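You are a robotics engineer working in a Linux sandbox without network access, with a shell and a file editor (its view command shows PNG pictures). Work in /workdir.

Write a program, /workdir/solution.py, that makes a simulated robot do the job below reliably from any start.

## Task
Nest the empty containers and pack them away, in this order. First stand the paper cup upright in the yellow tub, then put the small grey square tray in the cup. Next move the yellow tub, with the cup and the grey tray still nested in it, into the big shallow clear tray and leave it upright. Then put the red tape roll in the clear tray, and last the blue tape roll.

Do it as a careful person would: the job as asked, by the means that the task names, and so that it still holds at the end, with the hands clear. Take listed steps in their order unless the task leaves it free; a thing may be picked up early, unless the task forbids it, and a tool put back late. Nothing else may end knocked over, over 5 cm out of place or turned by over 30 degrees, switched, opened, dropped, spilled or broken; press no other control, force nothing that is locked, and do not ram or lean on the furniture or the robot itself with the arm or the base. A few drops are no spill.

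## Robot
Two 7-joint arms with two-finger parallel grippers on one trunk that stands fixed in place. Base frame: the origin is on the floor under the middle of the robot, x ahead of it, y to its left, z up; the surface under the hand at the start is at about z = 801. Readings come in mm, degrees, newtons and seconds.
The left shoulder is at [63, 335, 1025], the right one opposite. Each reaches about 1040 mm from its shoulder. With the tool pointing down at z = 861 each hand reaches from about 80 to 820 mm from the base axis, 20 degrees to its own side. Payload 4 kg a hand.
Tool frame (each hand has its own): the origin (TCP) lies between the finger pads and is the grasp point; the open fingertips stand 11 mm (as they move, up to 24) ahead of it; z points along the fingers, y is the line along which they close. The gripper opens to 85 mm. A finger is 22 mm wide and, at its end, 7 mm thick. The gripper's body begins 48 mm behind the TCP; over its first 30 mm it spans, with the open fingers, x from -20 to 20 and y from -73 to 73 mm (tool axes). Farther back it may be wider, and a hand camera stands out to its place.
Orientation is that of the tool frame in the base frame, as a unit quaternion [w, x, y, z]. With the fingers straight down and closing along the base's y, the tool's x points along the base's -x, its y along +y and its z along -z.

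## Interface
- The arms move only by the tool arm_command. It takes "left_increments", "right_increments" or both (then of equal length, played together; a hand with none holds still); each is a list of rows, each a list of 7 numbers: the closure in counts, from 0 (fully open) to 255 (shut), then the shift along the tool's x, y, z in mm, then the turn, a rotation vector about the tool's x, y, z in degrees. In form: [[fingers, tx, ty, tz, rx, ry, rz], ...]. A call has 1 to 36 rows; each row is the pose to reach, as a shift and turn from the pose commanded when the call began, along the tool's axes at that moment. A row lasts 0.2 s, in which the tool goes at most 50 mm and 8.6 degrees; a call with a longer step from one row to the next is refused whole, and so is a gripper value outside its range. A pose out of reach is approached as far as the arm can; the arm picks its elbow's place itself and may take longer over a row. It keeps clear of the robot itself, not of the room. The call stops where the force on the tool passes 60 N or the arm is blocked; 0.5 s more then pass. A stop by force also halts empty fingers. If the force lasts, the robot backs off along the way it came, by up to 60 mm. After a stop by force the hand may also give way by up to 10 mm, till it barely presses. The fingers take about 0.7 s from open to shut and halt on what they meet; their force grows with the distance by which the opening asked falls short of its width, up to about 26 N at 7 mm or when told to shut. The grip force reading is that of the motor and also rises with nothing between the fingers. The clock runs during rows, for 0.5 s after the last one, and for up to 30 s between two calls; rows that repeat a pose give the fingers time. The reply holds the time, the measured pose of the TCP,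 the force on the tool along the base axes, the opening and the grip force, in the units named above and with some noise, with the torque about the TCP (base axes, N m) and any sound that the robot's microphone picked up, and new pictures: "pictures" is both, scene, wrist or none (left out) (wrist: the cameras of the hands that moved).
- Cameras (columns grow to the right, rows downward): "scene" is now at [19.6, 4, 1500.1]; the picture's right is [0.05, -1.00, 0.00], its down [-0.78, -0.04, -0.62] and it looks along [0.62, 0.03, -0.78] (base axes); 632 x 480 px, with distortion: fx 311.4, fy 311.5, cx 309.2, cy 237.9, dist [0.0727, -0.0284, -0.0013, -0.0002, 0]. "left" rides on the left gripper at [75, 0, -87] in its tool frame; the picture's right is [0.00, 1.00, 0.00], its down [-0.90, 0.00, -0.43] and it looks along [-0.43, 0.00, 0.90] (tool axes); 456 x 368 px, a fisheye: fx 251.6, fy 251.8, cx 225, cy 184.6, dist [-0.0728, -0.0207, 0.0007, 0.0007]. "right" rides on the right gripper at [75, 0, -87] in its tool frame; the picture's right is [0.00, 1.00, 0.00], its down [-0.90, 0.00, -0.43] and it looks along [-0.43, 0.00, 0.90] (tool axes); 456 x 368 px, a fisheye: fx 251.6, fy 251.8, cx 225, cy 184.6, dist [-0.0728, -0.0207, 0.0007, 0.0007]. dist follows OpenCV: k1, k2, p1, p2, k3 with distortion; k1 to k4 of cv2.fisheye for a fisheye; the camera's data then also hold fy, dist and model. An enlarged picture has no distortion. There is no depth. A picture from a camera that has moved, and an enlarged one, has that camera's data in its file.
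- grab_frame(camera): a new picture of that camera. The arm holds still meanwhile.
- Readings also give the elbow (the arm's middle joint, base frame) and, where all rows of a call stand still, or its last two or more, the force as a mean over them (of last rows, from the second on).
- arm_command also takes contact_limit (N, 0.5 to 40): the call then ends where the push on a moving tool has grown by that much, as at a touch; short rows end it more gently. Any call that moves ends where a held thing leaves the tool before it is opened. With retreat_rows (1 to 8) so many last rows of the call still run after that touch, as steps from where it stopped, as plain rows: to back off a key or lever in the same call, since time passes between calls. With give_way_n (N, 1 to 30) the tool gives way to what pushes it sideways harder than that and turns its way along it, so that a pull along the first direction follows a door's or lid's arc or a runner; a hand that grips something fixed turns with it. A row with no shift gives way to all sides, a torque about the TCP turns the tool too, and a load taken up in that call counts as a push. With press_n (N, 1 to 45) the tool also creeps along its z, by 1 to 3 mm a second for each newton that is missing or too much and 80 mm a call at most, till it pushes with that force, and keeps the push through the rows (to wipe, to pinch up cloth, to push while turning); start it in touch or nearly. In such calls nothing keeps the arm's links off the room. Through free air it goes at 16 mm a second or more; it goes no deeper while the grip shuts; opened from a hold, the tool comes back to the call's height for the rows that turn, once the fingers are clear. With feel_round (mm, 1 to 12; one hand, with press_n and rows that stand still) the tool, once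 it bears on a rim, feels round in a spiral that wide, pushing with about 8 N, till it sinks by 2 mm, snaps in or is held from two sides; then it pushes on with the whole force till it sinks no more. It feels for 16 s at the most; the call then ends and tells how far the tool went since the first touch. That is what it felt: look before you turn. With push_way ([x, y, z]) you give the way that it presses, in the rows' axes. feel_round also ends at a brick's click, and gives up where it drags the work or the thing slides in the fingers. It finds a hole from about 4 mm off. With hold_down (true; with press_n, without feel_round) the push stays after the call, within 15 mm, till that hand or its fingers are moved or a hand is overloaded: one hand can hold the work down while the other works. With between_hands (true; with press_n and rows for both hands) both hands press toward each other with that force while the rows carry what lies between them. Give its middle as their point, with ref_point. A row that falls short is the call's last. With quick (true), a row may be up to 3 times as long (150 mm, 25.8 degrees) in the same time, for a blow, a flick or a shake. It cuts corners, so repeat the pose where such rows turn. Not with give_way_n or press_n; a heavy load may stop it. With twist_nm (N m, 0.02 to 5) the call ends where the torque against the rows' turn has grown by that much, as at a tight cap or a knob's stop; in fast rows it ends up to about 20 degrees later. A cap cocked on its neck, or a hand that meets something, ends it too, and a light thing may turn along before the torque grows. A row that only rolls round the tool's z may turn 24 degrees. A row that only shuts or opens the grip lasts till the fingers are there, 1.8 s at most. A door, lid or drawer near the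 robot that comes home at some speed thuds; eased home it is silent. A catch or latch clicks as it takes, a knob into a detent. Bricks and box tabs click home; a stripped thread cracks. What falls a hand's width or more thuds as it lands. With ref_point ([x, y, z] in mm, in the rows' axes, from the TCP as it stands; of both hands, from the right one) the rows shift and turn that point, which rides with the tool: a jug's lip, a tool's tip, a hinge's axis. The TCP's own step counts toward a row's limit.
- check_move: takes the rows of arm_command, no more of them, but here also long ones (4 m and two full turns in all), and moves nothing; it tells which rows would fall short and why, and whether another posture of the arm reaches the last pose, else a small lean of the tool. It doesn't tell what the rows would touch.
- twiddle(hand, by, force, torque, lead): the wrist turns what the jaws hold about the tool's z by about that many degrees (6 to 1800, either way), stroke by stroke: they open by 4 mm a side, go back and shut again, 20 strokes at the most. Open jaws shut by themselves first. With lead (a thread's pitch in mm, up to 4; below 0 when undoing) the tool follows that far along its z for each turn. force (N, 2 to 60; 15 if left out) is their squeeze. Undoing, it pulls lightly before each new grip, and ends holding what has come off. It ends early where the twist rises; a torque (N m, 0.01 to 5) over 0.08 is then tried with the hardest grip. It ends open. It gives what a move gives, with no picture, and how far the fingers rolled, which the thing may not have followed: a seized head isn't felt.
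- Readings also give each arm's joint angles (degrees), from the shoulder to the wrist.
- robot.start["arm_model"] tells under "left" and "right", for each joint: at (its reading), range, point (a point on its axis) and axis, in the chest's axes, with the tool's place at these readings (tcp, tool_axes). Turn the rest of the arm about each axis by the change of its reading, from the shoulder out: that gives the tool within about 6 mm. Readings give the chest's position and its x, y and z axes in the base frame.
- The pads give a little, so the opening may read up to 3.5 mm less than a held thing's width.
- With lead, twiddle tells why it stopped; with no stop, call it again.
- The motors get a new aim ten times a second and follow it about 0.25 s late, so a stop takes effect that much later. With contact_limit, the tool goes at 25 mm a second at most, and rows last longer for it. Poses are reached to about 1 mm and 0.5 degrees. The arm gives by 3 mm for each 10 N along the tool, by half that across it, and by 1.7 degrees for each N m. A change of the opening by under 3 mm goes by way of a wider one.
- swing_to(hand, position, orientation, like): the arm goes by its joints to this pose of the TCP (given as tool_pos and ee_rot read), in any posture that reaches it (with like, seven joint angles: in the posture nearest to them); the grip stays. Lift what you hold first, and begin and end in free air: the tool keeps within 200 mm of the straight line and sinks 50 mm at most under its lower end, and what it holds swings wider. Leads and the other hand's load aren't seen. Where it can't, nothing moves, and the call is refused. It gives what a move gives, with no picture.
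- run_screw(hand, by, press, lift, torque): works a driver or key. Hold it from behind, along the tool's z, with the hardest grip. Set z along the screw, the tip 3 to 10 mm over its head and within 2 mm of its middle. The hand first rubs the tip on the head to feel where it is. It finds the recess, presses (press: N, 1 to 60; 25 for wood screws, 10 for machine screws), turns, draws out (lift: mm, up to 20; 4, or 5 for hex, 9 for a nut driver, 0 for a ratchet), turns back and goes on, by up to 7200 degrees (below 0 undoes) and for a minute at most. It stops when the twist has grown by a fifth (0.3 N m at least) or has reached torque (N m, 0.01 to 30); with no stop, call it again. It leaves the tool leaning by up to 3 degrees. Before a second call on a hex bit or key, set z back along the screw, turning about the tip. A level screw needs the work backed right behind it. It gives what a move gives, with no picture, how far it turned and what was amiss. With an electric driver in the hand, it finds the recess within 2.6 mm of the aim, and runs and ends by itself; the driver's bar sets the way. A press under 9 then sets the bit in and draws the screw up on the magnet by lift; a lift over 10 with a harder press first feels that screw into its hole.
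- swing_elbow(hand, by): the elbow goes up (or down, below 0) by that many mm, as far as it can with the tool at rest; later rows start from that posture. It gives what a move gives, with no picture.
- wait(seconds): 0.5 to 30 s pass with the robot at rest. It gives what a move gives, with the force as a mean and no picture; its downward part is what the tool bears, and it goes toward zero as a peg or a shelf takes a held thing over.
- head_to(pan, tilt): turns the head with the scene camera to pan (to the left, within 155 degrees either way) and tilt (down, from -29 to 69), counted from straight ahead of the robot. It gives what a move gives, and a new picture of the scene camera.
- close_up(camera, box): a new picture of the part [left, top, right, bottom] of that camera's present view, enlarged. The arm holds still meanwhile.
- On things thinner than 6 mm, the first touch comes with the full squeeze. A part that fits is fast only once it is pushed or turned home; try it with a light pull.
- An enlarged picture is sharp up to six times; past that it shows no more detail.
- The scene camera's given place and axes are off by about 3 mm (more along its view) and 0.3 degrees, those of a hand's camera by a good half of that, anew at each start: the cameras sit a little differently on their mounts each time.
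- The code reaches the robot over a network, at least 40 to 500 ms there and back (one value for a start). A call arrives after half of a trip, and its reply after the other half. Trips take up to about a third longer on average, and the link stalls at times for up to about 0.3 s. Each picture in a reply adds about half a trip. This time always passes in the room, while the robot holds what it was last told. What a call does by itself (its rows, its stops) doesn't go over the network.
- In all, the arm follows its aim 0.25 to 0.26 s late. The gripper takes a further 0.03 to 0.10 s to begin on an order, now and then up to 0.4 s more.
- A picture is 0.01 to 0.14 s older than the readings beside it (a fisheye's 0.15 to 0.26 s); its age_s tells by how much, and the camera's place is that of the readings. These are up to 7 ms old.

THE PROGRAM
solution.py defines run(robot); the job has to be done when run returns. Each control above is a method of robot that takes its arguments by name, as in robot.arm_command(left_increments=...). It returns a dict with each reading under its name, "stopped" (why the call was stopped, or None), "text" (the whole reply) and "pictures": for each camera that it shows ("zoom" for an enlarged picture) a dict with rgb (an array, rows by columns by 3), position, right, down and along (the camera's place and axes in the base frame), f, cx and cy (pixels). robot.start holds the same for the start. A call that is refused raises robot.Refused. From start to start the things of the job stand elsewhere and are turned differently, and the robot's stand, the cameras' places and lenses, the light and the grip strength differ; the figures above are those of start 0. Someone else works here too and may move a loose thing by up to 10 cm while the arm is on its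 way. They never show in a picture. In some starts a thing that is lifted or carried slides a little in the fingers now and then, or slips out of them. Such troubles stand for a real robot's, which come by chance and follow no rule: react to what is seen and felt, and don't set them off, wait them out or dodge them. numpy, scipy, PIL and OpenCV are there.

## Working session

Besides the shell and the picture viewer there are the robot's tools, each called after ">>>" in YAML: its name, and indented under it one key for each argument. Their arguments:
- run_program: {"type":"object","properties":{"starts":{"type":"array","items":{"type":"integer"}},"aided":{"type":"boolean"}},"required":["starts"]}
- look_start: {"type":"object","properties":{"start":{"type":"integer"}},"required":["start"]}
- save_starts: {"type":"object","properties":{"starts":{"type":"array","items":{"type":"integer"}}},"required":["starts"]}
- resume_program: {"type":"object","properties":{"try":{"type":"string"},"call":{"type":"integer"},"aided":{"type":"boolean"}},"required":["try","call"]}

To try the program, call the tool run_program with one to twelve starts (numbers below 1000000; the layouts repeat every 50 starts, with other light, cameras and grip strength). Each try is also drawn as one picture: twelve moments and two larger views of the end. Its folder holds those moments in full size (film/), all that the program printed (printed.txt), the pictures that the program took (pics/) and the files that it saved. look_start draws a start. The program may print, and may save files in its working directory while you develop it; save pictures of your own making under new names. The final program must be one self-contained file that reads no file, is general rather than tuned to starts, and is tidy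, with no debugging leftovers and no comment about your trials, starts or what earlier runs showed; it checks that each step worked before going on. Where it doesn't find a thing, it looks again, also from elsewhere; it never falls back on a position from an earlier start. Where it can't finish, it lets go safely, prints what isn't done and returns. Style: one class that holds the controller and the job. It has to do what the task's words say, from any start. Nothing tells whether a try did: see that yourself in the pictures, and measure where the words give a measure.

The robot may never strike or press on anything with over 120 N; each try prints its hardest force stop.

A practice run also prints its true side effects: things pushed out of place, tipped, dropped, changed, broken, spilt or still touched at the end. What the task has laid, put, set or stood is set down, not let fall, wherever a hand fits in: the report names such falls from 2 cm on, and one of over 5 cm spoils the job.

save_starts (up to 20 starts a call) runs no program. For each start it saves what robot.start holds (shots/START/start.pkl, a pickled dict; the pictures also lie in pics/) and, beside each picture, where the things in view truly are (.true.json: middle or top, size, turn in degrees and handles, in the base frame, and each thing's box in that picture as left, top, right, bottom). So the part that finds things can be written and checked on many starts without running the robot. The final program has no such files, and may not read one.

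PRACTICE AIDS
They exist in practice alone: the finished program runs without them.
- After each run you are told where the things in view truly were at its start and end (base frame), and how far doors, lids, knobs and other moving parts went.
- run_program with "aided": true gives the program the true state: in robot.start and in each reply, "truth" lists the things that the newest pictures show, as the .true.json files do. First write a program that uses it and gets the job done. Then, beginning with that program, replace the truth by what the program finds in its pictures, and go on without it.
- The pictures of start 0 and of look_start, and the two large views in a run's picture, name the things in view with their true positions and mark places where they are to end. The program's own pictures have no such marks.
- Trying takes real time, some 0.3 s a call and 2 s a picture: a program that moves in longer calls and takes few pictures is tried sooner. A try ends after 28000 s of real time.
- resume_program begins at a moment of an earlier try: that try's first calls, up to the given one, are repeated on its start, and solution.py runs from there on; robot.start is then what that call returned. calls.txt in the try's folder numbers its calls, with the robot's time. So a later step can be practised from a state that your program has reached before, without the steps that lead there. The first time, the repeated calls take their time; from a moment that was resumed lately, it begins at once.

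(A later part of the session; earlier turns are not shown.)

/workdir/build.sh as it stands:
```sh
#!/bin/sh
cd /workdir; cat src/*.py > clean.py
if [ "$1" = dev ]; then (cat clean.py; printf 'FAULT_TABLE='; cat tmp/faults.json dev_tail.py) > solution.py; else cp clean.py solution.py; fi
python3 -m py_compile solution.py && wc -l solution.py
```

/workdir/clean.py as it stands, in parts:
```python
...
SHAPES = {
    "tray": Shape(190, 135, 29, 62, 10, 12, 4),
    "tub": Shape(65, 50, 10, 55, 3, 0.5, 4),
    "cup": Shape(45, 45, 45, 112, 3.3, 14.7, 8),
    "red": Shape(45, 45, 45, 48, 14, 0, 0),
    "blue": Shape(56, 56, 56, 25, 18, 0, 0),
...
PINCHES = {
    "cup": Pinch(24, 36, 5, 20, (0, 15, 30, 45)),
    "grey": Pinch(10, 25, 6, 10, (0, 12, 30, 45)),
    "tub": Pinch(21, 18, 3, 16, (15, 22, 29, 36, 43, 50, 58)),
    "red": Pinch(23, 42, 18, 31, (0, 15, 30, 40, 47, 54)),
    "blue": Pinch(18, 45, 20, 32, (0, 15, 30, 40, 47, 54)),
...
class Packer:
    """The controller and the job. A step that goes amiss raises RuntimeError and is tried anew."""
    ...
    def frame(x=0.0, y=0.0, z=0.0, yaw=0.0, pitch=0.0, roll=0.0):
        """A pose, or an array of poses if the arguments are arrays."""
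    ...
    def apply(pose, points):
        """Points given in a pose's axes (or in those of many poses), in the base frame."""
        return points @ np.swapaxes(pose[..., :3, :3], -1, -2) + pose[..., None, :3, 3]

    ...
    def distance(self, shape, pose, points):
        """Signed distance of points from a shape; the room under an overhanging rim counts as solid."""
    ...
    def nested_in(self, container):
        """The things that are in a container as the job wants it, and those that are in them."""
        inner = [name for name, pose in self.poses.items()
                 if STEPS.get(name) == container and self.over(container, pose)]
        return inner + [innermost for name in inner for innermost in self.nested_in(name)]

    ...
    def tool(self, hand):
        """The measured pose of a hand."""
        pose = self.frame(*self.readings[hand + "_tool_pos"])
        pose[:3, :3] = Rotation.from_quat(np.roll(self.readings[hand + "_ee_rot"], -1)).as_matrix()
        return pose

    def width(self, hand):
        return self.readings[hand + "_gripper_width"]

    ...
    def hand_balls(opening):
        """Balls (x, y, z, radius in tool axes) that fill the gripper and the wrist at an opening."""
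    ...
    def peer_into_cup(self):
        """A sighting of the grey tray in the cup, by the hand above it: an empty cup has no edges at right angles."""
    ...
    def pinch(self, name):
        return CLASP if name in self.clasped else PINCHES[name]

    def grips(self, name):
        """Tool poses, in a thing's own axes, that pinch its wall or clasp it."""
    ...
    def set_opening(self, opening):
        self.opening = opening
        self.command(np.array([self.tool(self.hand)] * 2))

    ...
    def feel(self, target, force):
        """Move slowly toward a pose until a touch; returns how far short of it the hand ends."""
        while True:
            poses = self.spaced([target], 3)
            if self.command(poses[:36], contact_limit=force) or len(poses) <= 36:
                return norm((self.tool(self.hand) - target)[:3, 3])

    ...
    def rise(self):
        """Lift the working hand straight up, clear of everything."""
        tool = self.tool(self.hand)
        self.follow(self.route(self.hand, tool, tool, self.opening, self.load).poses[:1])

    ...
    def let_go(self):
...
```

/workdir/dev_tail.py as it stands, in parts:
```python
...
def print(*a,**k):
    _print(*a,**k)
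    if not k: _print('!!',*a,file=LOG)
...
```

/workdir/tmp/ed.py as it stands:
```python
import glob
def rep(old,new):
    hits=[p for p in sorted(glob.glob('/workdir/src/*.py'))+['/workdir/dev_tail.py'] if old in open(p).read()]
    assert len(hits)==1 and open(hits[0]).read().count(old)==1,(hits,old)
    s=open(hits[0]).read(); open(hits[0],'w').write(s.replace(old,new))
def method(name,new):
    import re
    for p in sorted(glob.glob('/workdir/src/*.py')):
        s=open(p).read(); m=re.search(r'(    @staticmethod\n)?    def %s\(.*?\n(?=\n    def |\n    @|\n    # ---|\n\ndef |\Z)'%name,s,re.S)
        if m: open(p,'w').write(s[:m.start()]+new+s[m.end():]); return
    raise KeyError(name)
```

View /workdir/tmp/s47b.png

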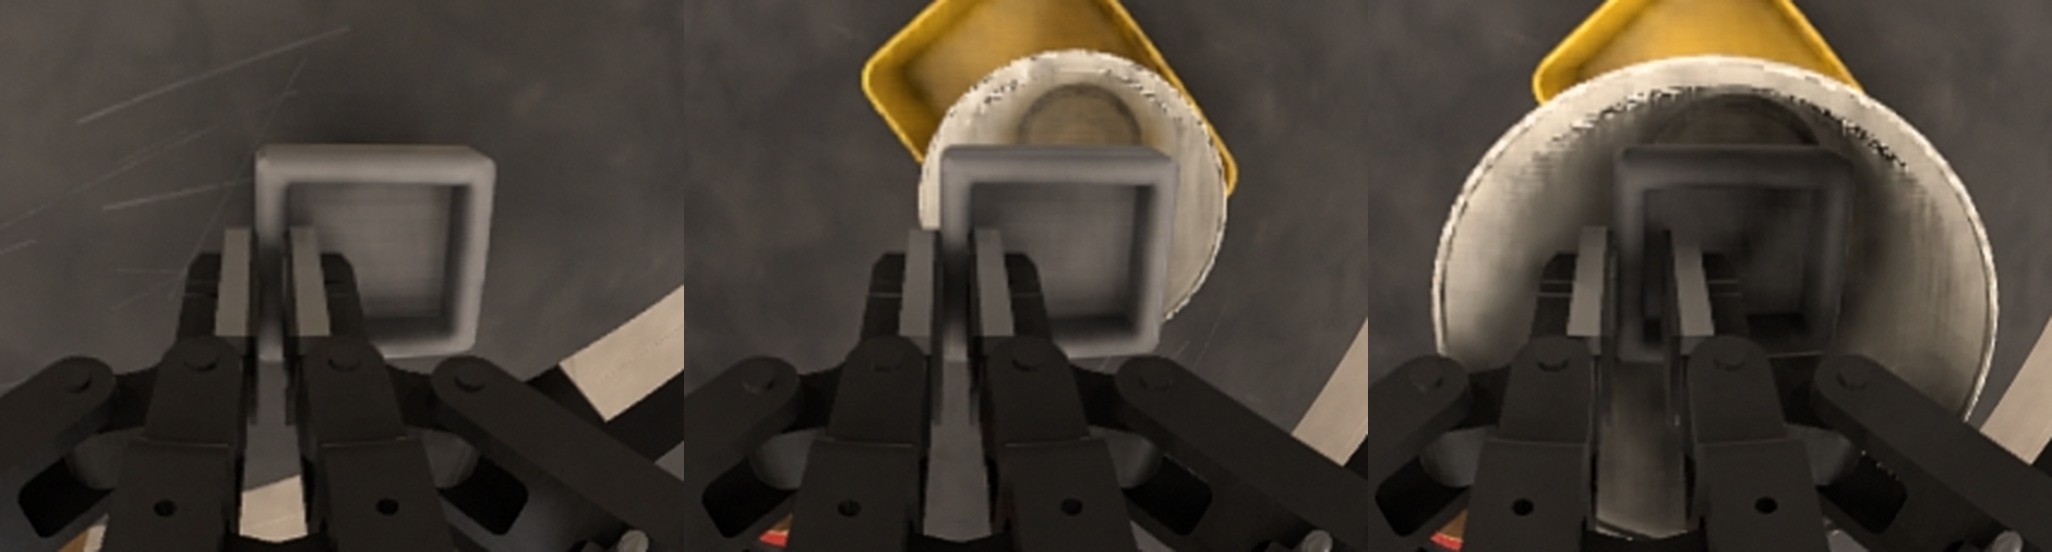

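```bash
cd /workdir; cat > solution.py <<'E'
import numpy as np
from scipy.spatial.transform import Rotation
np.set_printoptions(precision=2, suppress=True, linewidth=200)
def run(robot):
    def T(o):
        M=np.eye(4); M[:3,3]=o['left_tool_pos']; M[:3,:3]=Rotation.from_quat(np.roll(o['left_ee_rot'],-1)).as_matrix(); return M
    def show(tag):
        o=robot.wait(seconds=0.5); p=robot.grab_frame(camera='left')
        print(tag,T(o)[:3,3],'z',T(o)[:3,2],'y',T(o)[:3,1],'w',o['left_gripper_width'],'F',o['left_ft_force'],'g',o['left_grasp_force'])
        for t in p['truth']:
            if t['name'] in('paper cup','bracket tray'): print('   ',t['name'],t['centre'],t['yaw'],t['tilt'],'in tool',(np.linalg.inv(T(o))@np.r_[t['centre'],1])[:3])
        return o
    print(robot.start['text'][:900])
    o=show('touch')
    robot.close_up(camera='scene',box=[245,190,351,270])
    o=robot.arm_command(left_increments=[[225,0,0,0,0,0,0]]*2); o=show('open')
    for k in range(3):
        d=T(o)[2,:3]
        o=robot.arm_command(left_increments=[[225,*(d*s).tolist(),0,0,0] for s in (2.5,5)],contact_limit=5); o=show('up')
    robot.close_up(camera='scene',box=[245,190,351,270])
E
```

```text
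(no output)
```

>>> resume_program:
  try: "027_start47"
  call: 67
  aided: true

```text
start 47: the program ran to its end; ended at 139 s after 16 calls; force stops 0; side effects: bracket nest is still touched; cup is still touched; picture: runs/028_start47/film.png
truly, at the start (base frame, mm): paper cup middle [448.0, -244.0, 858.0], turned 49.0 degrees; count tub top [564.0, 28.0, 805.0], turned 151.0 degrees; bracket tray middle [438.0, 104.0, 809.0], turned 156.0 degrees; yellow parts tub middle [564.0, 28.0, 829.0], turned 151.0 degrees; tub tray top [930.0, -292.0, 805.0], turned -29.0 degrees; tape roll middle [637.0, 317.0, 825.0], turned 81.0 degrees; clear top tray middle [930.0, -292.0, 832.0], turned -29.0 degrees; masking tape middle [493.0, -395.0, 814.0], turned -1.0 degrees
truly, at the end (base frame, mm): paper cup middle [549.0, 38.0, 876.0], turned 73.0 degrees; count tub top [564.0, 28.0, 805.0], turned 151.0 degrees; bracket tray middle [548.0, 37.0, 885.0], turned 109.0 degrees; yellow parts tub middle [564.0, 28.0, 829.0], turned 151.0 degrees; tub tray top [930.0, -292.0, 805.0], turned -29.0 degrees; tape roll middle [637.0, 317.0, 825.0], turned 81.0 degrees; clear top tray middle [930.0, -292.0, 832.0], turned -29.0 degrees; masking tape middle [493.0, -395.0, 814.0], turned -1.0 degrees
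time_s: 125.1
left_tool_pos: [560.0, 48.5, 897.0]
left_ee_rot: [-0.032, 0.8, -0.58, 0.152]
left_ft_force: [-0.4, -0.5, 1.0]
left_wrist_torque: [-0.03, 0.0, 0.0]
left_gripper_width: 5.8
left_grasp_force: 29.7
left_joint angles: [26.3, 32.9, -5.9, 93.8, 8.9, 36.0, 34.7]
left_elbow: [268.8, 234.6, 1381.1]
right_tool_pos: [240.0, -298.3, 1201.6]
right_ee_rot: [0.0, 1.0, 0.001, 0.002]
right_ft_force: [0.3, 0.5, 0.5]
right_wrist_torque: [0.0, -0.02, -0.01]
right_gripper_width: 19.9
right_grasp_force: 0.0
right_joint angles: [10.6, -16.8, 0.6, 91.4, 0.2, 105.2, -9.9]
right_elbow: [-60.3, -359.2, 1427.6]
left joints allow a turn about the tool's z of: [180.0, -260.0]
chest position: [-0.0, -0.1, 1024.7]
chest axes: [[1.0, 0.0, 0.0], [0.0, 1.0, 0.0], [0.0, 0.0, 1.0]]
head pan, tilt: [0.0, 50.0]
stopped in row 32 (left hand): the force on the tool changed by as much as was asked; the commanded pos
touch [560.1  48.5 897. ] z [ 0.28 -0.13 -0.95] y [-0.92 -0.33 -0.23] w 5.8 F [0.1, 0.2, -0.2] g 29.8
    paper cup [548.0, 36.0, 862.0] 73.0 0 in tool [ 1.1  23.13 31.49]
    bracket tray [547.0, 36.0, 870.0] 109.0 13 in tool [ 2.47 22.23 23.59]
open [560.   48.1 898.2] z [ 0.28 -0.13 -0.95] y [-0.92 -0.33 -0.22] w 9.5 F [0.7, 0.2, 1.2] g 0.0
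    paper cup [549.0, 37.0, 862.0] 73.0 2 in tool [-0.14 21.85 32.82]
    bracket tray [549.0, 37.0, 871.0] 109.0 14 in tool [ 1.71 19.83 24.25]
up [560.3  47.7 902.2] z [ 0.28 -0.13 -0.95] y [-0.92 -0.32 -0.23] w 10.1 F [-0.4, 0.3, -0.8] g 0.1
    paper cup [550.0, 36.0, 866.0] 73.0 2 in tool [ 0.61 21.43 33.07]
    bracket tray [549.0, 36.0, 875.0] 109.0 14 in tool [ 2.2  20.31 24.23]
up [560.3  48.8 906.8] z [ 0.28 -0.13 -0.95] y [-0.92 -0.33 -0.23] w 10.1 F [0.5, 0.2, -1.1] g 0.0
    paper cup [550.0, 38.0, 871.0] 73.0 2 in tool [-0.15 21.11 32.54]
    bracket tray [549.0, 38.0, 879.0] 109.0 14 in tool [ 1.22 20.21 24.64]
up [559.3  48.8 912. ] z [ 0.28 -0.13 -0.95] y [-0.92 -0.32 -0.23] w 10.1 F [0.9, 0.5, -0.3] g 0.0
    paper cup [549.0, 38.0, 876.0] 73.0 2 in tool [-0.14 21.15 32.73]
    bracket tray [548.0, 37.0, 885.0] 109.0 14 in tool [ 2.37 20.34 24.01]
```

```bash
cd /workdir; cat > tmp/exp_head.py <<'E'
import numpy as np
from scipy.spatial.transform import Rotation
np.set_printoptions(precision=1, suppress=True, linewidth=200)
def run(robot):
    def T(o):
        M=np.eye(4); M[:3,3]=o['left_tool_pos']; M[:3,:3]=Rotation.from_quat(np.roll(o['left_ee_rot'],-1)).as_matrix(); return M
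    def show(tag):
        o=robot.wait(seconds=0.5); p=robot.grab_frame(camera='left')
        s=f"{tag} {T(o)[:3,3]} w{o['left_gripper_width']} F{o['left_ft_force']} g{o['left_grasp_force']}"
        for t in p['truth']:
            if t['name'] in('paper cup','bracket tray'): s+=f" | {t['name'][:3]} {t['centre']} t{t['tilt']} {(np.linalg.inv(T(o))@np.r_[t['centre'],1])[:3]}"
        print(s)
        return o
    def go(opening,y=0,up=0,rx=0,n=2,**k):
        o=robot.wait(seconds=0.5); R=T(o)[:3,:3]; h=R[:,1]*(1,1,0); h/=np.linalg.norm(h)
        d=R.T@(y*h+(0,0,up))
        robot.arm_command(left_increments=[[int(255-3*opening),*(d*(i+1)/n).tolist(),rx*(i+1)/n,0,0] for i in range(n)],**k)
        return show(f'o{opening} y{y} u{up} r{rx}')
E
(cat tmp/exp_head.py; cat <<'E'
    go(20,5); go(28,4); go(34,3); go(38,2); go(42,2); go(48,2); go(20); go(20,up=10); go(20,up=10)
E
) > solution.py
```

```text
(no output)
```

>>> resume_program:
  try: "027_start47"
  call: 68
  aided: true

```text
start 47: the program ran to its end; ended at 165 s after 36 calls; force stops 0; side effects: none; picture: runs/029_start47/film.png
truly, at the start (base frame, mm): paper cup middle [448.0, -244.0, 858.0], turned 49.0 degrees; count tub top [564.0, 28.0, 805.0], turned 151.0 degrees; bracket tray middle [438.0, 104.0, 809.0], turned 156.0 degrees; yellow parts tub middle [564.0, 28.0, 829.0], turned 151.0 degrees; tub tray top [930.0, -292.0, 805.0], turned -29.0 degrees; tape roll middle [637.0, 317.0, 825.0], turned 81.0 degrees; clear top tray middle [930.0, -292.0, 832.0], turned -29.0 degrees; masking tape middle [493.0, -395.0, 814.0], turned -1.0 degrees
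truly, at the end (base frame, mm): paper cup middle [546.0, 31.0, 862.0], turned 65.0 degrees; count tub top [564.0, 29.0, 805.0], turned 151.0 degrees; bracket tray middle [545.0, 30.0, 870.0], turned 107.0 degrees; yellow parts tub middle [564.0, 29.0, 829.0], turned 151.0 degrees; tub tray top [930.0, -292.0, 805.0], turned -29.0 degrees; tape roll middle [637.0, 317.0, 825.0], turned 81.0 degrees; clear top tray middle [930.0, -292.0, 832.0], turned -29.0 degrees; masking tape middle [493.0, -395.0, 814.0], turned -1.0 degrees
o20 y5 u0 r0 [555.2  46.6 900. ] w18.1 F[0.0, 0.1, 5.9] g0.1 | pap [549.0, 37.0, 864.0] t5 [-0.1 16.7 33.9] | bra [548.0, 37.0, 872.0] t17 [ 1.3 15.9 26. ]
o28 y4 u0 r0 [552.2  44.7 901. ] w22.5 F[-0.8, 0.7, 7.4] g0.1 | pap [548.0, 37.0, 865.0] t7 [-1.4 14.4 34.1] | bra [546.0, 37.0, 873.0] t19 [-0.3 14.5 25.9]
o34 y3 u0 r0 [549.1  44.1 901.9] w25.2 F[0.7, 0.4, 7.3] g0.1 | pap [547.0, 37.0, 865.0] t8 [-1.4 12.5 35.5] | bra [545.0, 37.0, 874.0] t21 [-0.2 12.4 26.3]
o38 y2 u0 r0 [548.   43.6 902.6] w26.1 F[-0.6, 0.3, 7.8] g0.0 | pap [546.0, 37.0, 865.0] t9 [-2.1 12.4 36.1] | bra [545.0, 37.0, 874.0] t22 [-0.5 11.3 27.2]
o42 y2 u0 r0 [546.5  43.5 902.8] w26.8 F[0.0, 1.0, 7.6] g0.0 | pap [546.0, 36.0, 865.0] t10 [-1.  11.4 36.8] | bra [544.0, 37.0, 875.0] t22 [-0.4 10.6 26.6]
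o48 y2 u0 r0 [541.4  41.2 902.9] w44.6 F[-4.4, 0.0, 8.6] g0.0 | pap [549.0, 37.0, 865.0] t13 [-1.5  2.6 38.8] | bra [546.0, 37.0, 876.0] t29 [-0.2  3.  27.4]
o20 y0 u0 r0 [543.6  42.4 899.6] w19.6 F[0.6, 0.6, 4.3] g0.1 | pap [538.0, 34.0, 865.0] t7 [-0.7 15.8 32.4] | bra [537.0, 34.0, 873.0] t17 [ 0.6 14.9 24.5]
o20 y0 u10 r0 [543.3  42.9 907. ] w20.1 F[-1.1, 0.3, 0.2] g0.1 | pap [540.0, 32.0, 864.0] t4 [ 0.6 16.5 41.3] | bra [539.0, 32.0, 871.0] t14 [ 1.7 15.8 34.4]
o20 y0 u10 r0 [542.9  42.9 917.3] w20.1 F[-0.3, 0.1, 0.7] g0.1 | pap [546.0, 31.0, 862.0] t0 [ 0.8 13.8 54.9] | bra [545.0, 30.0, 870.0] t10 [ 3.1 13.2 47.2]
```

```bash
cd /workdir; (cat tmp/exp_head.py; cat <<'E'
    go(10,up=18,n=6); go(0); go(0,up=-10,n=4); go(16); go(22); go(28); go(34); go(14); go(14,up=10,n=3); go(0)
E
) > solution.py
```

```text
(no output)
```

>>> resume_program:
  try: "027_start47"
  call: 68
  aided: true

```text
start 47: the program ran to its end; ended at 171 s after 40 calls; force stops 0; side effects: none; picture: runs/030_start47/film.png
truly, at the start (base frame, mm): paper cup middle [448.0, -244.0, 858.0], turned 49.0 degrees; count tub top [564.0, 28.0, 805.0], turned 151.0 degrees; bracket tray middle [438.0, 104.0, 809.0], turned 156.0 degrees; yellow parts tub middle [564.0, 28.0, 829.0], turned 151.0 degrees; tub tray top [930.0, -292.0, 805.0], turned -29.0 degrees; tape roll middle [637.0, 317.0, 825.0], turned 81.0 degrees; clear top tray middle [930.0, -292.0, 832.0], turned -29.0 degrees; masking tape middle [493.0, -395.0, 814.0], turned -1.0 degrees
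truly, at the end (base frame, mm): paper cup middle [553.0, 36.0, 862.0], turned 65.0 degrees; count tub top [565.0, 28.0, 805.0], turned 151.0 degrees; bracket tray middle [552.0, 36.0, 835.0], turned 113.0 degrees; yellow parts tub middle [565.0, 28.0, 829.0], turned 151.0 degrees; tub tray top [930.0, -292.0, 805.0], turned -29.0 degrees; tape roll middle [637.0, 317.0, 825.0], turned 81.0 degrees; clear top tray middle [930.0, -292.0, 832.0], turned -29.0 degrees; masking tape middle [493.0, -395.0, 814.0], turned -1.0 degrees
o10 y0 u18 r0 [560.   48.8 915.5] w10.1 F[0.8, 0.1, 0.5] g0.1 | pap [550.0, 37.0, 880.0] t2 [ 1.  21.1 32.5] | bra [549.0, 37.0, 888.0] t14 [ 2.3 20.2 24.6]
o0 y0 u0 r0 [560.   48.8 915.5] w6.0 F[0.1, 0.4, 0.0] g30.0 | pap [549.0, 37.0, 862.0] t0 [-3.  26.1 49.3] | bra [547.0, 37.0, 888.0] t14 [ 1.8 22.  24. ]
o0 y0 u-10 r0 [559.6  49.  905.1] w6.0 F[-0.2, -0.3, 0.3] g29.7 | pap [548.0, 37.0, 861.0] t0 [-1.1 24.5 40.3] | bra [547.0, 37.0, 877.0] t14 [ 1.9 21.8 24.8]
o16 y0 u0 r0 [559.7  48.6 905.3] w16.0 F[-0.4, -1.0, 0.8] g0.0 | pap [551.0, 39.0, 862.0] t0 [-2.4 21.  40. ] | bra [551.0, 39.0, 836.0] t90 [-7.7 26.9 64.7]
o22 y0 u0 r0 [559.6  48.8 905.9] w21.3 F[-0.5, -1.2, 2.3] g0.0 | pap [552.0, 39.0, 862.0] t1 [-1.9 20.  41. ] | bra [552.0, 39.0, 836.0] t91 [-7.2 25.8 65.7]
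o28 y0 u0 r0 [559.8  48.6 906.6] w28.0 F[0.1, -0.2, 3.5] g0.2 | pap [552.0, 40.0, 863.0] t3 [-3.1 19.6 40.5] | bra [553.0, 39.0, 837.0] t92 [-7.2 24.8 65.7]
o34 y0 u0 r0 [558.6  48.1 907.1] w32.4 F[-0.9, -1.1, 4.3] g0.1 | pap [552.0, 40.0, 863.0] t4 [-3.3 18.5 41.2] | bra [553.0, 39.0, 837.0] t93 [-7.4 23.7 66.4]
o14 y0 u0 r0 [560.4  48.7 905.2] w13.9 F[0.9, -0.2, -1.2] g0.2 | pap [553.0, 36.0, 862.0] t0 [ 0.9 20.6 40.7] | bra [552.0, 36.0, 836.0] t90 [-4.7 27.4 65.2]
o14 y0 u10 r0 [560.   48.6 915.3] w13.9 F[-0.1, 0.1, -0.7] g0.0 | pap [553.0, 36.0, 862.0] t0 [-1.1 22.5 50.4] | bra [552.0, 36.0, 835.0] t90 [-7.  29.5 75.8]
o0 y0 u0 r0 [560.   48.6 915.4] w0.4 F[-0.4, -0.7, -0.2] g25.3 | pap [553.0, 36.0, 862.0] t0 [-1.1 22.5 50.5] | bra [552.0, 36.0, 835.0] t90 [-7.  29.5 75.9]
```

```bash
cd /workdir; cat > tmp/gapcup.py <<'E'
import sys; sys.path.insert(0,'/workdir')
from clean import *
np.set_printoptions(precision=1,suppress=True,linewidth=200)
P=Packer.__new__(Packer); P.clasped=set(); P.poses={'grey':P.frame(),'cup':P.frame()}
G=P.grips('grey')
for g in G[::2]:
    print('lean',round(np.degrees(np.arccos(-g[2,2]))),'y',g[1,3])
    for pitch in (0,6,12,-6):
      for depth in (48,):
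        row=[]
        for roll in (8,10,12,14,16,18,20):
            best=-99
            for s in (1,-1):
                T=P.frame(z=112-depth,roll=s*roll,pitch=pitch)@P.frame(z=-8)@g
                b=P.hand_balls(10); best=max(best,(P.distance(SHAPES['cup'],P.frame(),P.apply(T,b[:,:3]))-b[:,3]).min())
            row.append(best)
        print('  pitch',pitch,'depth',depth,np.array(row))
E
python3 tmp/gapcup.py; grep -h "PLAN.*grey->cup" runs/0[12]*/log.txt | awk '{print $7}' | sort -n | uniq -c
```

```text
lean 2 y -21.437428795794563
  pitch 0 depth 48 [-1.9 -0.8  0.3  1.1  1.8 -0.1 -2.3]
  pitch 6 depth 48 [-2.1 -1.6 -0.4  1.   0.2 -1.8 -3.9]
  pitch 12 depth 48 [-1.8 -2.1 -1.7 -0.6 -2.5 -4.4 -6.3]
  pitch -6 depth 48 [-2.1 -1.6 -0.4  1.   0.2 -1.8 -3.9]
lean 12 y -21.492500175601467
  pitch 0 depth 48 [-0.8 -0.5  0.5  0.9 -0.9 -2.7 -4.2]
  pitch 6 depth 48 [-0.6  0.2  1.   1.8  1.8 -0.2 -2.1]
  pitch 12 depth 48 [-0.6  0.1  0.8  1.6  2.4  1.1 -0.9]
  pitch -6 depth 48 [-0.8 -0.8 -0.9 -2.5 -4.  -5.2 -6.4]
lean 30 y -21.50881122907448
  pitch 0 depth 48 [-4.2 -4.2 -5.2 -5.8 -4.9 -3.8 -3. ]
  pitch 6 depth 48 [-1.1 -0.5 -1.8 -2.9 -4.  -5.2 -5.7]
  pitch 12 depth 48 [-0.1  0.2  1.   0.5 -1.  -2.4 -3.6]
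  pitch -6 depth 48 [-7.4 -6.3 -5.4 -5.5 -5.7 -5.9 -6.2]
lean 45 y -21.460823029628244
  pitch 0 depth 48 [-8.5 -8.4 -7.4 -6.6 -6.7 -7.3 -8. ]
  pitch 6 depth 48 [-6.3 -5.9 -5.9 -5.9 -6.1 -6.3 -6.6]
  pitch 12 depth 48 [-4.1 -4.9 -5.8 -6.8 -6.  -5.  -3.9]
  pitch -6 depth 48 [-8.  -8.4 -8.9 -9.4 -9.9 -9.5 -9. ]
    229 12
      3 15
```

```bash
cd /workdir; cat > tmp/e40.py <<'E'
import sys; sys.path.insert(0,'/workdir/tmp')
from ed import *
method('let_go','''    def let_go(self):
        name = next(iter(self.load))
        self.load = {}
        self.set_opening(min(max(self.pinch(name).release, self.width(self.hand) + 4), 85))
        if name in self.nested_in("cup") and name not in self.clasped:
            self.get_free_of_cup()
        self.dropped.discard(name)
        self.clasped.discard(name)
        self.feel(self.frame(z=30) @ self.tool(self.hand) @ self.frame(z=-8 * (name == "tub")), 5)
        self.rise()

    def get_free_of_cup(self):
        """Shut the fingers just above the grey tray, since open ones may jam in the cup and lift it.

        If they shut on the tray, it has come along, and is let go anew a little higher up.
        """
        lowest = self.tool(self.hand)
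        for height in (2, 5, 9):
            self.feel(self.frame(z=PINCHES["grey"].bite + 4) @ self.tool(self.hand), 5)
            self.set_opening(0)
            if self.width(self.hand) < 0.4 * PINCHES["grey"].holding:
                return
            self.feel(self.frame(z=height) @ lowest, 2.5)
            self.set_opening(8 + height)
''')
E
python3 tmp/e40.py; ./build.sh
cat clean.py - > solution.py <<'E'

def run(robot):
    np.set_printoptions(precision=1, suppress=True)
    N={'clear top tray':'tray','yellow parts tub':'tub','paper cup':'cup','tape roll':'red','masking tape':'blue','bracket tray':'grey'}
    class D(Packer):
        def command(s,p,**o):
            r=super().command(p,**o); t=robot.grab_frame(camera='left')['truth']
            print(s.tool('left')[:3,3],s.width('left'),r,[(x['centre'],x['tilt']) for x in t if N.get(x['name']) in('cup','grey')]); return r
    P=D(robot); P.hand='left'; P.opening=0; P.corner=np.array([340.,-470]); P.mounts['left']=np.array([[75.,0,-87]])
    for t in robot.grab_frame(camera='left')['truth']:
        if t['name'] in N: n=N[t['name']]; P.poses[n]=P.frame(*t['centre'],t['yaw'])@P.frame(z=-SHAPES[n].height/2)
    P.load={'grey':inv(P.tool('left'))@P.poses['grey']}
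    P.let_go(); print(P.peer_into_cup().score)
E
```

```text
1173 solution.py
```

>>> resume_program:
  try: "027_start47"
  call: 67
  aided: true

```text
start 47: the program ran to its end; ended at 146 s after 21 calls; force stops 0; side effects: none; picture: runs/031_start47/film.png
truly, at the start (base frame, mm): paper cup middle [448.0, -244.0, 858.0], turned 49.0 degrees; count tub top [564.0, 28.0, 805.0], turned 151.0 degrees; bracket tray middle [438.0, 104.0, 809.0], turned 156.0 degrees; yellow parts tub middle [564.0, 28.0, 829.0], turned 151.0 degrees; tub tray top [930.0, -292.0, 805.0], turned -29.0 degrees; tape roll middle [637.0, 317.0, 825.0], turned 81.0 degrees; clear top tray middle [930.0, -292.0, 832.0], turned -29.0 degrees; masking tape middle [493.0, -395.0, 814.0], turned -1.0 degrees
truly, at the end (base frame, mm): paper cup middle [549.0, 38.0, 862.0], turned 73.0 degrees; count tub top [564.0, 28.0, 805.0], turned 151.0 degrees; bracket tray middle [549.0, 37.0, 871.0], turned 109.0 degrees; yellow parts tub middle [564.0, 28.0, 829.0], turned 151.0 degrees; tub tray top [930.0, -292.0, 805.0], turned -29.0 degrees; tape roll middle [637.0, 317.0, 825.0], turned 81.0 degrees; clear top tray middle [930.0, -292.0, 832.0], turned -29.0 degrees; masking tape middle [493.0, -395.0, 814.0], turned -1.0 degrees
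[560.2  48.5 898. ] 9.3 None [([550.0, 37.0, 862.0], 2), ([549.0, 37.0, 871.0], 14)]
[560.   48.7 912.3] 9.7 None [([550.0, 37.0, 876.0], 2), ([549.0, 37.0, 884.0], 14)]
[559.8  48.7 911.5] 6.3 None [([549.0, 37.0, 861.0], 0), ([547.0, 37.0, 884.0], 14)]
[560.1  48.7 899.3] 6.3 None [([548.0, 37.0, 862.0], 0), ([547.0, 37.0, 872.0], 14)]
[560.1  48.7 899.8] 10.0 None [([549.0, 38.0, 862.0], 0), ([549.0, 37.0, 871.0], 17)]
[560.6  49.4 914.5] 10.0 None [([549.0, 38.0, 862.0], 0), ([549.0, 37.0, 871.0], 17)]
[560.5  49.4 914. ] 0.0 None [([549.0, 38.0, 862.0], 0), ([549.0, 37.0, 871.0], 17)]
[560.5  48.9 943.5] 0.0 None [([549.0, 38.0, 862.0], 0), ([549.0, 37.0, 871.0], 17)]
[560.2  49.2 991.2] 0.0 None [([549.0, 38.0, 862.0], 0), ([549.0, 37.0, 871.0], 17)]
1.0
```

```bash
cd /workdir; ./build.sh; diff tmp/final_v1.py solution.py; awk 'length>120' solution.py | wc -l; ls runs | sed 's/.*start//' | sort -n | uniq | tail -3
```

```text
1173 solution.py
1072a1073,1074
>         if name in self.nested_in("cup") and name not in self.clasped:
>             self.get_free_of_cup()
1076a1079,1092
> 
>     def get_free_of_cup(self):
>         """Shut the fingers just above the grey tray, since open ones may jam in the cup and lift it.
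> 
>         If they shut on the tray, it has come along, and is let go anew a little higher up.
>         """
>         lowest = self.tool(self.hand)
>         for height in (2, 5, 9):
>             self.feel(self.frame(z=PINCHES["grey"].bite + 4) @ self.tool(self.hand), 5)
>             self.set_opening(0)
>             if self.width(self.hand) < 0.4 * PINCHES["grey"].holding:
>                 return
>             self.feel(self.frame(z=height) @ lowest, 2.5)
>             self.set_opening(8 + height)
0
314
315
316
```

>>> run_program:
  starts: [47,1020,1021,1022,1023,1024,1025,1026,1027,1028,1029,1047]

```text
start 47: the program ran to its end; ended at 339 s after 183 calls; force stops 0; side effects: none; picture: runs/032_start47/film.png
truly, at the start (base frame, mm): paper cup middle [448.0, -244.0, 858.0], turned 49.0 degrees; count tub top [564.0, 28.0, 805.0], turned 151.0 degrees; bracket tray middle [438.0, 104.0, 809.0], turned 156.0 degrees; yellow parts tub middle [564.0, 28.0, 829.0], turned 151.0 degrees; tub tray top [930.0, -292.0, 805.0], turned -29.0 degrees; tape roll middle [637.0, 317.0, 825.0], turned 81.0 degrees; clear top tray middle [930.0, -292.0, 832.0], turned -29.0 degrees; masking tape middle [493.0, -395.0, 814.0], turned -1.0 degrees
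truly, at the end (base frame, mm): paper cup middle [972.0, -298.0, 866.0], turned -4.0 degrees; count tub top [967.0, -306.0, 809.0], turned 77.0 degrees; bracket tray middle [971.0, -297.0, 873.0], turned 32.0 degrees; yellow parts tub middle [967.0, -306.0, 833.0], turned 77.0 degrees; tub tray top [930.0, -292.0, 805.0], turned -29.0 degrees; tape roll middle [870.0, -182.0, 829.0], turned 49.0 degrees; clear top tray middle [930.0, -292.0, 832.0], turned -29.0 degrees; masking tape middle [832.0, -299.0, 818.0], turned 25.0 degrees

start 1020: the program ran to its end; ended at 331 s after 200 calls; force stops 0; side effects: none; picture: runs/032_start1020/film.png
truly, at the start (base frame, mm): paper cup middle [644.0, -194.0, 858.0], turned 172.0 degrees; count tub top [441.0, -106.0, 805.0], turned 89.0 degrees; bracket tray middle [645.0, 84.0, 809.0], turned 125.0 degrees; yellow parts tub middle [441.0, -106.0, 829.0], turned 89.0 degrees; tub tray top [925.0, -232.0, 805.0], turned 118.0 degrees; tape roll middle [848.0, 281.0, 825.0], turned 66.0 degrees; clear top tray middle [925.0, -232.0, 832.0], turned 118.0 degrees; masking tape middle [561.0, -380.0, 814.0], turned 159.0 degrees
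truly, at the end (base frame, mm): paper cup middle [937.0, -344.0, 866.0], turned -166.0 degrees; count tub top [930.0, -326.0, 809.0], turned 104.0 degrees; bracket tray middle [937.0, -344.0, 873.0], turned 173.0 degrees; yellow parts tub middle [930.0, -326.0, 833.0], turned 104.0 degrees; tub tray top [925.0, -232.0, 805.0], turned 118.0 degrees; tape roll middle [822.0, -178.0, 829.0], turned 36.0 degrees; clear top tray middle [925.0, -232.0, 832.0], turned 118.0 degrees; masking tape middle [939.0, -170.0, 818.0], turned 174.0 degrees
Looking again: the paper cup is not where it was.

start 1021: the program ran to its end; ended at 309 s after 182 calls; force stops 0; side effects: none; picture: runs/032_start1021/film.png
truly, at the start (base frame, mm): paper cup middle [622.0, -39.0, 858.0], turned -152.0 degrees; count tub top [472.0, -4.0, 805.0], turned -14.0 degrees; bracket tray middle [422.0, 193.0, 809.0], turned -89.0 degrees; yellow parts tub middle [472.0, -4.0, 829.0], turned -14.0 degrees; tub tray top [898.0, -67.0, 805.0], turned -91.0 degrees; tape roll middle [726.0, 412.0, 825.0], turned -105.0 degrees; clear top tray middle [898.0, -67.0, 832.0], turned -91.0 degrees; masking tape middle [563.0, -351.0, 814.0], turned 11.0 degrees
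truly, at the end (base frame, mm): paper cup middle [887.0, -163.0, 866.0], turned -139.0 degrees; count tub top [868.0, -163.0, 809.0], turned -1.0 degrees; bracket tray middle [887.0, -163.0, 873.0], turned -153.0 degrees; yellow parts tub middle [868.0, -163.0, 833.0], turned -1.0 degrees; tub tray top [898.0, -67.0, 805.0], turned -91.0 degrees; tape roll middle [943.0, 38.0, 829.0], turned -126.0 degrees; clear top tray middle [898.0, -67.0, 832.0], turned -91.0 degrees; masking tape middle [848.0, -30.0, 818.0], turned 59.0 degrees

start 1022: the program ran to its end; ended at 329 s after 196 calls; force stops 0; side effects: none; picture: runs/032_start1022/film.png
truly, at the start (base frame, mm): paper cup middle [436.0, -145.0, 858.0], turned -121.0 degrees; count tub top [561.0, 30.0, 805.0], turned 13.0 degrees; bracket tray middle [435.0, 78.0, 809.0], turned 105.0 degrees; yellow parts tub middle [561.0, 30.0, 829.0], turned 13.0 degrees; tub tray top [875.0, -228.0, 805.0], turned -19.0 degrees; tape roll middle [816.0, 363.0, 825.0], turned 140.0 degrees; clear top tray middle [875.0, -228.0, 832.0], turned -19.0 degrees; masking tape middle [406.0, -356.0, 814.0], turned 134.0 degrees
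truly, at the end (base frame, mm): paper cup middle [943.0, -235.0, 866.0], turned -126.0 degrees; count tub top [927.0, -236.0, 809.0], turned -5.0 degrees; bracket tray middle [942.0, -235.0, 872.0], turned 0.0 degrees; yellow parts tub middle [927.0, -236.0, 833.0], turned -5.0 degrees; tub tray top [875.0, -228.0, 805.0], turned -19.0 degrees; tape roll middle [806.0, -136.0, 829.0], turned 109.0 degrees; clear top tray middle [875.0, -228.0, 832.0], turned -19.0 degrees; masking tape middle [779.0, -249.0, 818.0], turned -161.0 degrees
Looking again: the grey tray is not where it was.

start 1023: the program ran to its end; ended at 311 s after 193 calls; force stops 0; side effects: none; picture: runs/032_start1023/film.png
truly, at the start (base frame, mm): paper cup middle [427.0, -163.0, 858.0], turned -126.0 degrees; count tub top [507.0, 17.0, 805.0], turned -108.0 degrees; bracket tray middle [438.0, 296.0, 809.0], turned -86.0 degrees; yellow parts tub middle [507.0, 17.0, 829.0], turned -108.0 degrees; tub tray top [928.0, -117.0, 805.0], turned -41.0 degrees; tape roll middle [671.0, 477.0, 825.0], turned -155.0 degrees; clear top tray middle [928.0, -117.0, 832.0], turned -41.0 degrees; masking tape middle [609.0, -164.0, 814.0], turned 92.0 degrees; long spacer block middle [637.0, -436.0, 825.0], turned -90.0 degrees
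truly, at the end (base frame, mm): paper cup middle [954.0, -159.0, 866.0], turned -130.0 degrees; count tub top [936.0, -164.0, 809.0], turned -160.0 degrees; bracket tray middle [954.0, -159.0, 871.0], turned -129.0 degrees; yellow parts tub middle [936.0, -164.0, 833.0], turned -160.0 degrees; tub tray top [928.0, -117.0, 805.0], turned -41.0 degrees; tape roll middle [925.0, -29.0, 829.0], turned 170.0 degrees; clear top tray middle [928.0, -117.0, 832.0], turned -41.0 degrees; masking tape middle [809.0, -89.0, 818.0], turned 90.0 degrees
Looking again: the paper cup is not where it was.

start 1024: the program ran to its end; ended at 595 s after 291 calls; force stops 0; side effects: none; picture: runs/032_start1024/film.png
truly, at the start (base frame, mm): paper cup middle [386.0, -91.0, 858.0], turned 85.0 degrees; count tub top [467.0, 64.0, 805.0], turned 86.0 degrees; bracket tray middle [460.0, 182.0, 809.0], turned 132.0 degrees; yellow parts tub middle [467.0, 64.0, 829.0], turned 86.0 degrees; tub tray top [996.0, -94.0, 805.0], turned -95.0 degrees; tape roll middle [666.0, 306.0, 825.0], turned -140.0 degrees; clear top tray middle [996.0, -94.0, 832.0], turned -95.0 degrees; masking tape middle [441.0, -360.0, 814.0], turned -161.0 degrees; long spacer block middle [568.0, -486.0, 825.0], turned -90.0 degrees
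truly, at the end (base frame, mm): paper cup middle [1056.0, -139.0, 866.0], turned 78.0 degrees; count tub top [1047.0, -156.0, 809.0], turned 85.0 degrees; yellow parts tub middle [1047.0, -156.0, 833.0], turned 85.0 degrees; tub tray top [996.0, -94.0, 805.0], turned -95.0 degrees; tape roll middle [934.0, -194.0, 829.0], turned -175.0 degrees; clear top tray middle [996.0, -94.0, 832.0], turned -95.0 degrees; masking tape middle [949.0, -42.0, 818.0], turned -149.0 degrees
Looking again: the red tape roll slipped out of the fingers.
Looking again: the blue tape roll slipped out of the fingers.

start 1025: the program ran to its end; ended at 477 s after 252 calls; force stops 0; side effects: none; picture: runs/032_start1025/film.png
truly, at the start (base frame, mm): paper cup middle [407.0, -11.0, 858.0], turned -23.0 degrees; count tub top [608.0, -62.0, 805.0], turned 67.0 degrees; bracket tray middle [412.0, 364.0, 809.0], turned -151.0 degrees; yellow parts tub middle [608.0, -62.0, 829.0], turned 67.0 degrees; tub tray top [963.0, -160.0, 805.0], turned 83.0 degrees; tape roll middle [890.0, 352.0, 825.0], turned 71.0 degrees; clear top tray middle [963.0, -160.0, 832.0], turned 83.0 degrees; masking tape middle [551.0, -218.0, 814.0], turned -179.0 degrees
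truly, at the end (base frame, mm): paper cup middle [1014.0, -130.0, 866.0], turned -29.0 degrees; bracket tray middle [1014.0, -130.0, 870.0], turned -157.0 degrees; yellow parts tub middle [1006.0, -152.0, 833.0], turned 84.0 degrees; tub tray top [963.0, -160.0, 805.0], turned 83.0 degrees; tape roll middle [913.0, -35.0, 829.0], turned 51.0 degrees; clear top tray middle [963.0, -160.0, 832.0], turned 83.0 degrees; masking tape middle [898.0, -259.0, 818.0], turned 176.0 degrees

start 1026: the program ran to its end; ended at 343 s after 195 calls; force stops 0; side effects: none; picture: runs/032_start1026/film.png
truly, at the start (base frame, mm): paper cup middle [444.0, -215.0, 858.0], turned 156.0 degrees; count tub top [636.0, -133.0, 805.0], turned -75.0 degrees; bracket tray middle [611.0, 382.0, 809.0], turned -58.0 degrees; yellow parts tub middle [636.0, -133.0, 829.0], turned -75.0 degrees; tub tray top [972.0, -182.0, 805.0], turned -104.0 degrees; tape roll middle [840.0, 312.0, 825.0], turned -121.0 degrees; clear top tray middle [972.0, -182.0, 832.0], turned -104.0 degrees; masking tape middle [607.0, -328.0, 814.0], turned -18.0 degrees
truly, at the end (base frame, mm): paper cup middle [1011.0, -175.0, 866.0], turned 149.0 degrees; bracket tray middle [1012.0, -175.0, 873.0], turned -104.0 degrees; yellow parts tub middle [1010.0, -193.0, 833.0], turned -89.0 degrees; tub tray top [972.0, -182.0, 805.0], turned -105.0 degrees; tape roll middle [942.0, -51.0, 829.0], turned -151.0 degrees; clear top tray middle [972.0, -182.0, 832.0], turned -105.0 degrees; masking tape middle [894.0, -273.0, 818.0], turned -23.0 degrees
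Looking again: the grey tray is not where it was.

start 1027: the program ran to its end; ended at 430 s after 228 calls; force stops 0; side effects: none; picture: runs/032_start1027/film.png
truly, at the start (base frame, mm): paper cup middle [406.0, -107.0, 858.0], turned 15.0 degrees; count tub top [417.0, 72.0, 805.0], turned -74.0 degrees; bracket tray middle [399.0, 242.0, 809.0], turned 62.0 degrees; yellow parts tub middle [417.0, 72.0, 829.0], turned -74.0 degrees; tub tray top [934.0, -105.0, 805.0], turned -150.0 degrees; tape roll middle [795.0, 321.0, 825.0], turned 46.0 degrees; clear top tray middle [934.0, -105.0, 832.0], turned -150.0 degrees; masking tape middle [547.0, -338.0, 814.0], turned -59.0 degrees
truly, at the end (base frame, mm): paper cup middle [1015.0, -91.0, 866.0], turned -64.0 degrees; count tub top [993.0, -89.0, 809.0], turned 179.0 degrees; bracket tray middle [1015.0, -90.0, 871.0], turned -90.0 degrees; yellow parts tub middle [993.0, -89.0, 833.0], turned 179.0 degrees; tape roll middle [858.0, -71.0, 829.0], turned 19.0 degrees; clear top tray middle [934.0, -105.0, 832.0], turned -150.0 degrees; masking tape middle [867.0, -205.0, 818.0], turned -30.0 degrees
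Looking again: the paper cup is not where it was.

start 1028: the program ran to its end; ended at 349 s after 192 calls; force stops 0; side effects: none; picture: runs/032_start1028/film.png
truly, at the start (base frame, mm): paper cup middle [426.0, -221.0, 858.0], turned 109.0 degrees; count tub top [511.0, -36.0, 805.0], turned 17.0 degrees; bracket tray middle [590.0, 347.0, 809.0], turned 76.0 degrees; yellow parts tub middle [511.0, -36.0, 829.0], turned 17.0 degrees; tub tray top [926.0, -222.0, 805.0], turned 70.0 degrees; tape roll middle [848.0, 360.0, 825.0], turned -125.0 degrees; clear top tray middle [926.0, -222.0, 832.0], turned 70.0 degrees; masking tape middle [548.0, -417.0, 814.0], turned 80.0 degrees
truly, at the end (base frame, mm): paper cup middle [865.0, -329.0, 866.0], turned 82.0 degrees; count tub top [845.0, -321.0, 809.0], turned -21.0 degrees; bracket tray middle [865.0, -329.0, 871.0], turned 56.0 degrees; yellow parts tub middle [845.0, -321.0, 833.0], turned -21.0 degrees; tub tray top [926.0, -222.0, 805.0], turned 70.0 degrees; tape roll middle [907.0, -88.0, 829.0], turned -162.0 degrees; clear top tray middle [926.0, -222.0, 832.0], turned 70.0 degrees; masking tape middle [910.0, -216.0, 818.0], turned 111.0 degrees
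Looking again: the paper cup is not where it was.

start 1029: the program ran to its end; ended at 320 s after 185 calls; force stops 0; side effects: none; picture: runs/032_start1029/film.png
truly, at the start (base frame, mm): paper cup middle [449.0, -216.0, 858.0], turned -107.0 degrees; count tub top [473.0, 39.0, 805.0], turned -119.0 degrees; bracket tray middle [628.0, 180.0, 809.0], turned 128.0 degrees; yellow parts tub middle [473.0, 39.0, 829.0], turned -119.0 degrees; tub tray top [938.0, -105.0, 805.0], turned -119.0 degrees; tape roll middle [876.0, 408.0, 825.0], turned 108.0 degrees; clear top tray middle [938.0, -105.0, 832.0], turned -119.0 degrees; masking tape middle [586.0, -328.0, 814.0], turned 14.0 degrees
truly, at the end (base frame, mm): paper cup middle [952.0, -192.0, 866.0], turned -112.0 degrees; count tub top [935.0, -199.0, 809.0], turned -149.0 degrees; bracket tray middle [952.0, -191.0, 874.0], turned 157.0 degrees; yellow parts tub middle [935.0, -199.0, 833.0], turned -149.0 degrees; tub tray top [938.0, -105.0, 805.0], turned -119.0 degrees; tape roll middle [859.0, -118.0, 829.0], turned 81.0 degrees; clear top tray middle [938.0, -105.0, 832.0], turned -119.0 degrees; masking tape middle [943.0, 12.0, 818.0], turned 41.0 degrees

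start 1047: the program ran to its end; ended at 324 s after 197 calls; force stops 0; side effects: none; picture: runs/032_start1047/film.png
truly, at the start (base frame, mm): paper cup middle [448.0, -244.0, 858.0], turned 49.0 degrees; count tub top [564.0, 28.0, 805.0], turned 151.0 degrees; bracket tray middle [438.0, 104.0, 809.0], turned 156.0 degrees; yellow parts tub middle [564.0, 28.0, 829.0], turned 151.0 degrees; tub tray top [930.0, -292.0, 805.0], turned -29.0 degrees; tape roll middle [637.0, 317.0, 825.0], turned 81.0 degrees; clear top tray middle [930.0, -292.0, 832.0], turned -29.0 degrees; masking tape middle [493.0, -395.0, 814.0], turned -1.0 degrees
truly, at the end (base frame, mm): paper cup middle [972.0, -288.0, 866.0], turned 5.0 degrees; count tub top [967.0, -304.0, 809.0], turned 76.0 degrees; bracket tray middle [972.0, -287.0, 872.0], turned 112.0 degrees; yellow parts tub middle [967.0, -304.0, 833.0], turned 76.0 degrees; tub tray top [930.0, -292.0, 805.0], turned -29.0 degrees; tape roll middle [866.0, -184.0, 829.0], turned 47.0 degrees; clear top tray middle [930.0, -292.0, 832.0], turned -29.0 degrees; masking tape middle [833.0, -299.0, 818.0], turned 15.0 degrees
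Looking again: the grey tray is not where it was.
```

```bash
cd /workdir; cp solution.py tmp/final_v2.py; cat > tmp/last.py <<'E'
import sys,glob,os
from PIL import Image, ImageDraw
ds=[d for a in sys.argv[1:] for d in sorted(glob.glob('/workdir/runs/'+a))]
n=lambda f:int(os.path.basename(f).split('_')[0])
c=min(4,len(ds)); W=Image.new('RGB',(380*c,306*((len(ds)+3)//4)))
for i,d in enumerate(ds):
    f=max(glob.glob(d+'/pics/*_left.png')+glob.glob(d+'/pics/*_right.png'),key=n)
    im=Image.open(f).convert('RGB').resize((380,306)); ImageDraw.Draw(im).text((5,5),os.path.basename(d),fill=(255,255,0)); W.paste(im,(380*(i%4),306*(i//4)))
W.save('/workdir/tmp/last.png')
E
python3 tmp/last.py '032_*'
```

```text
(no output)
```

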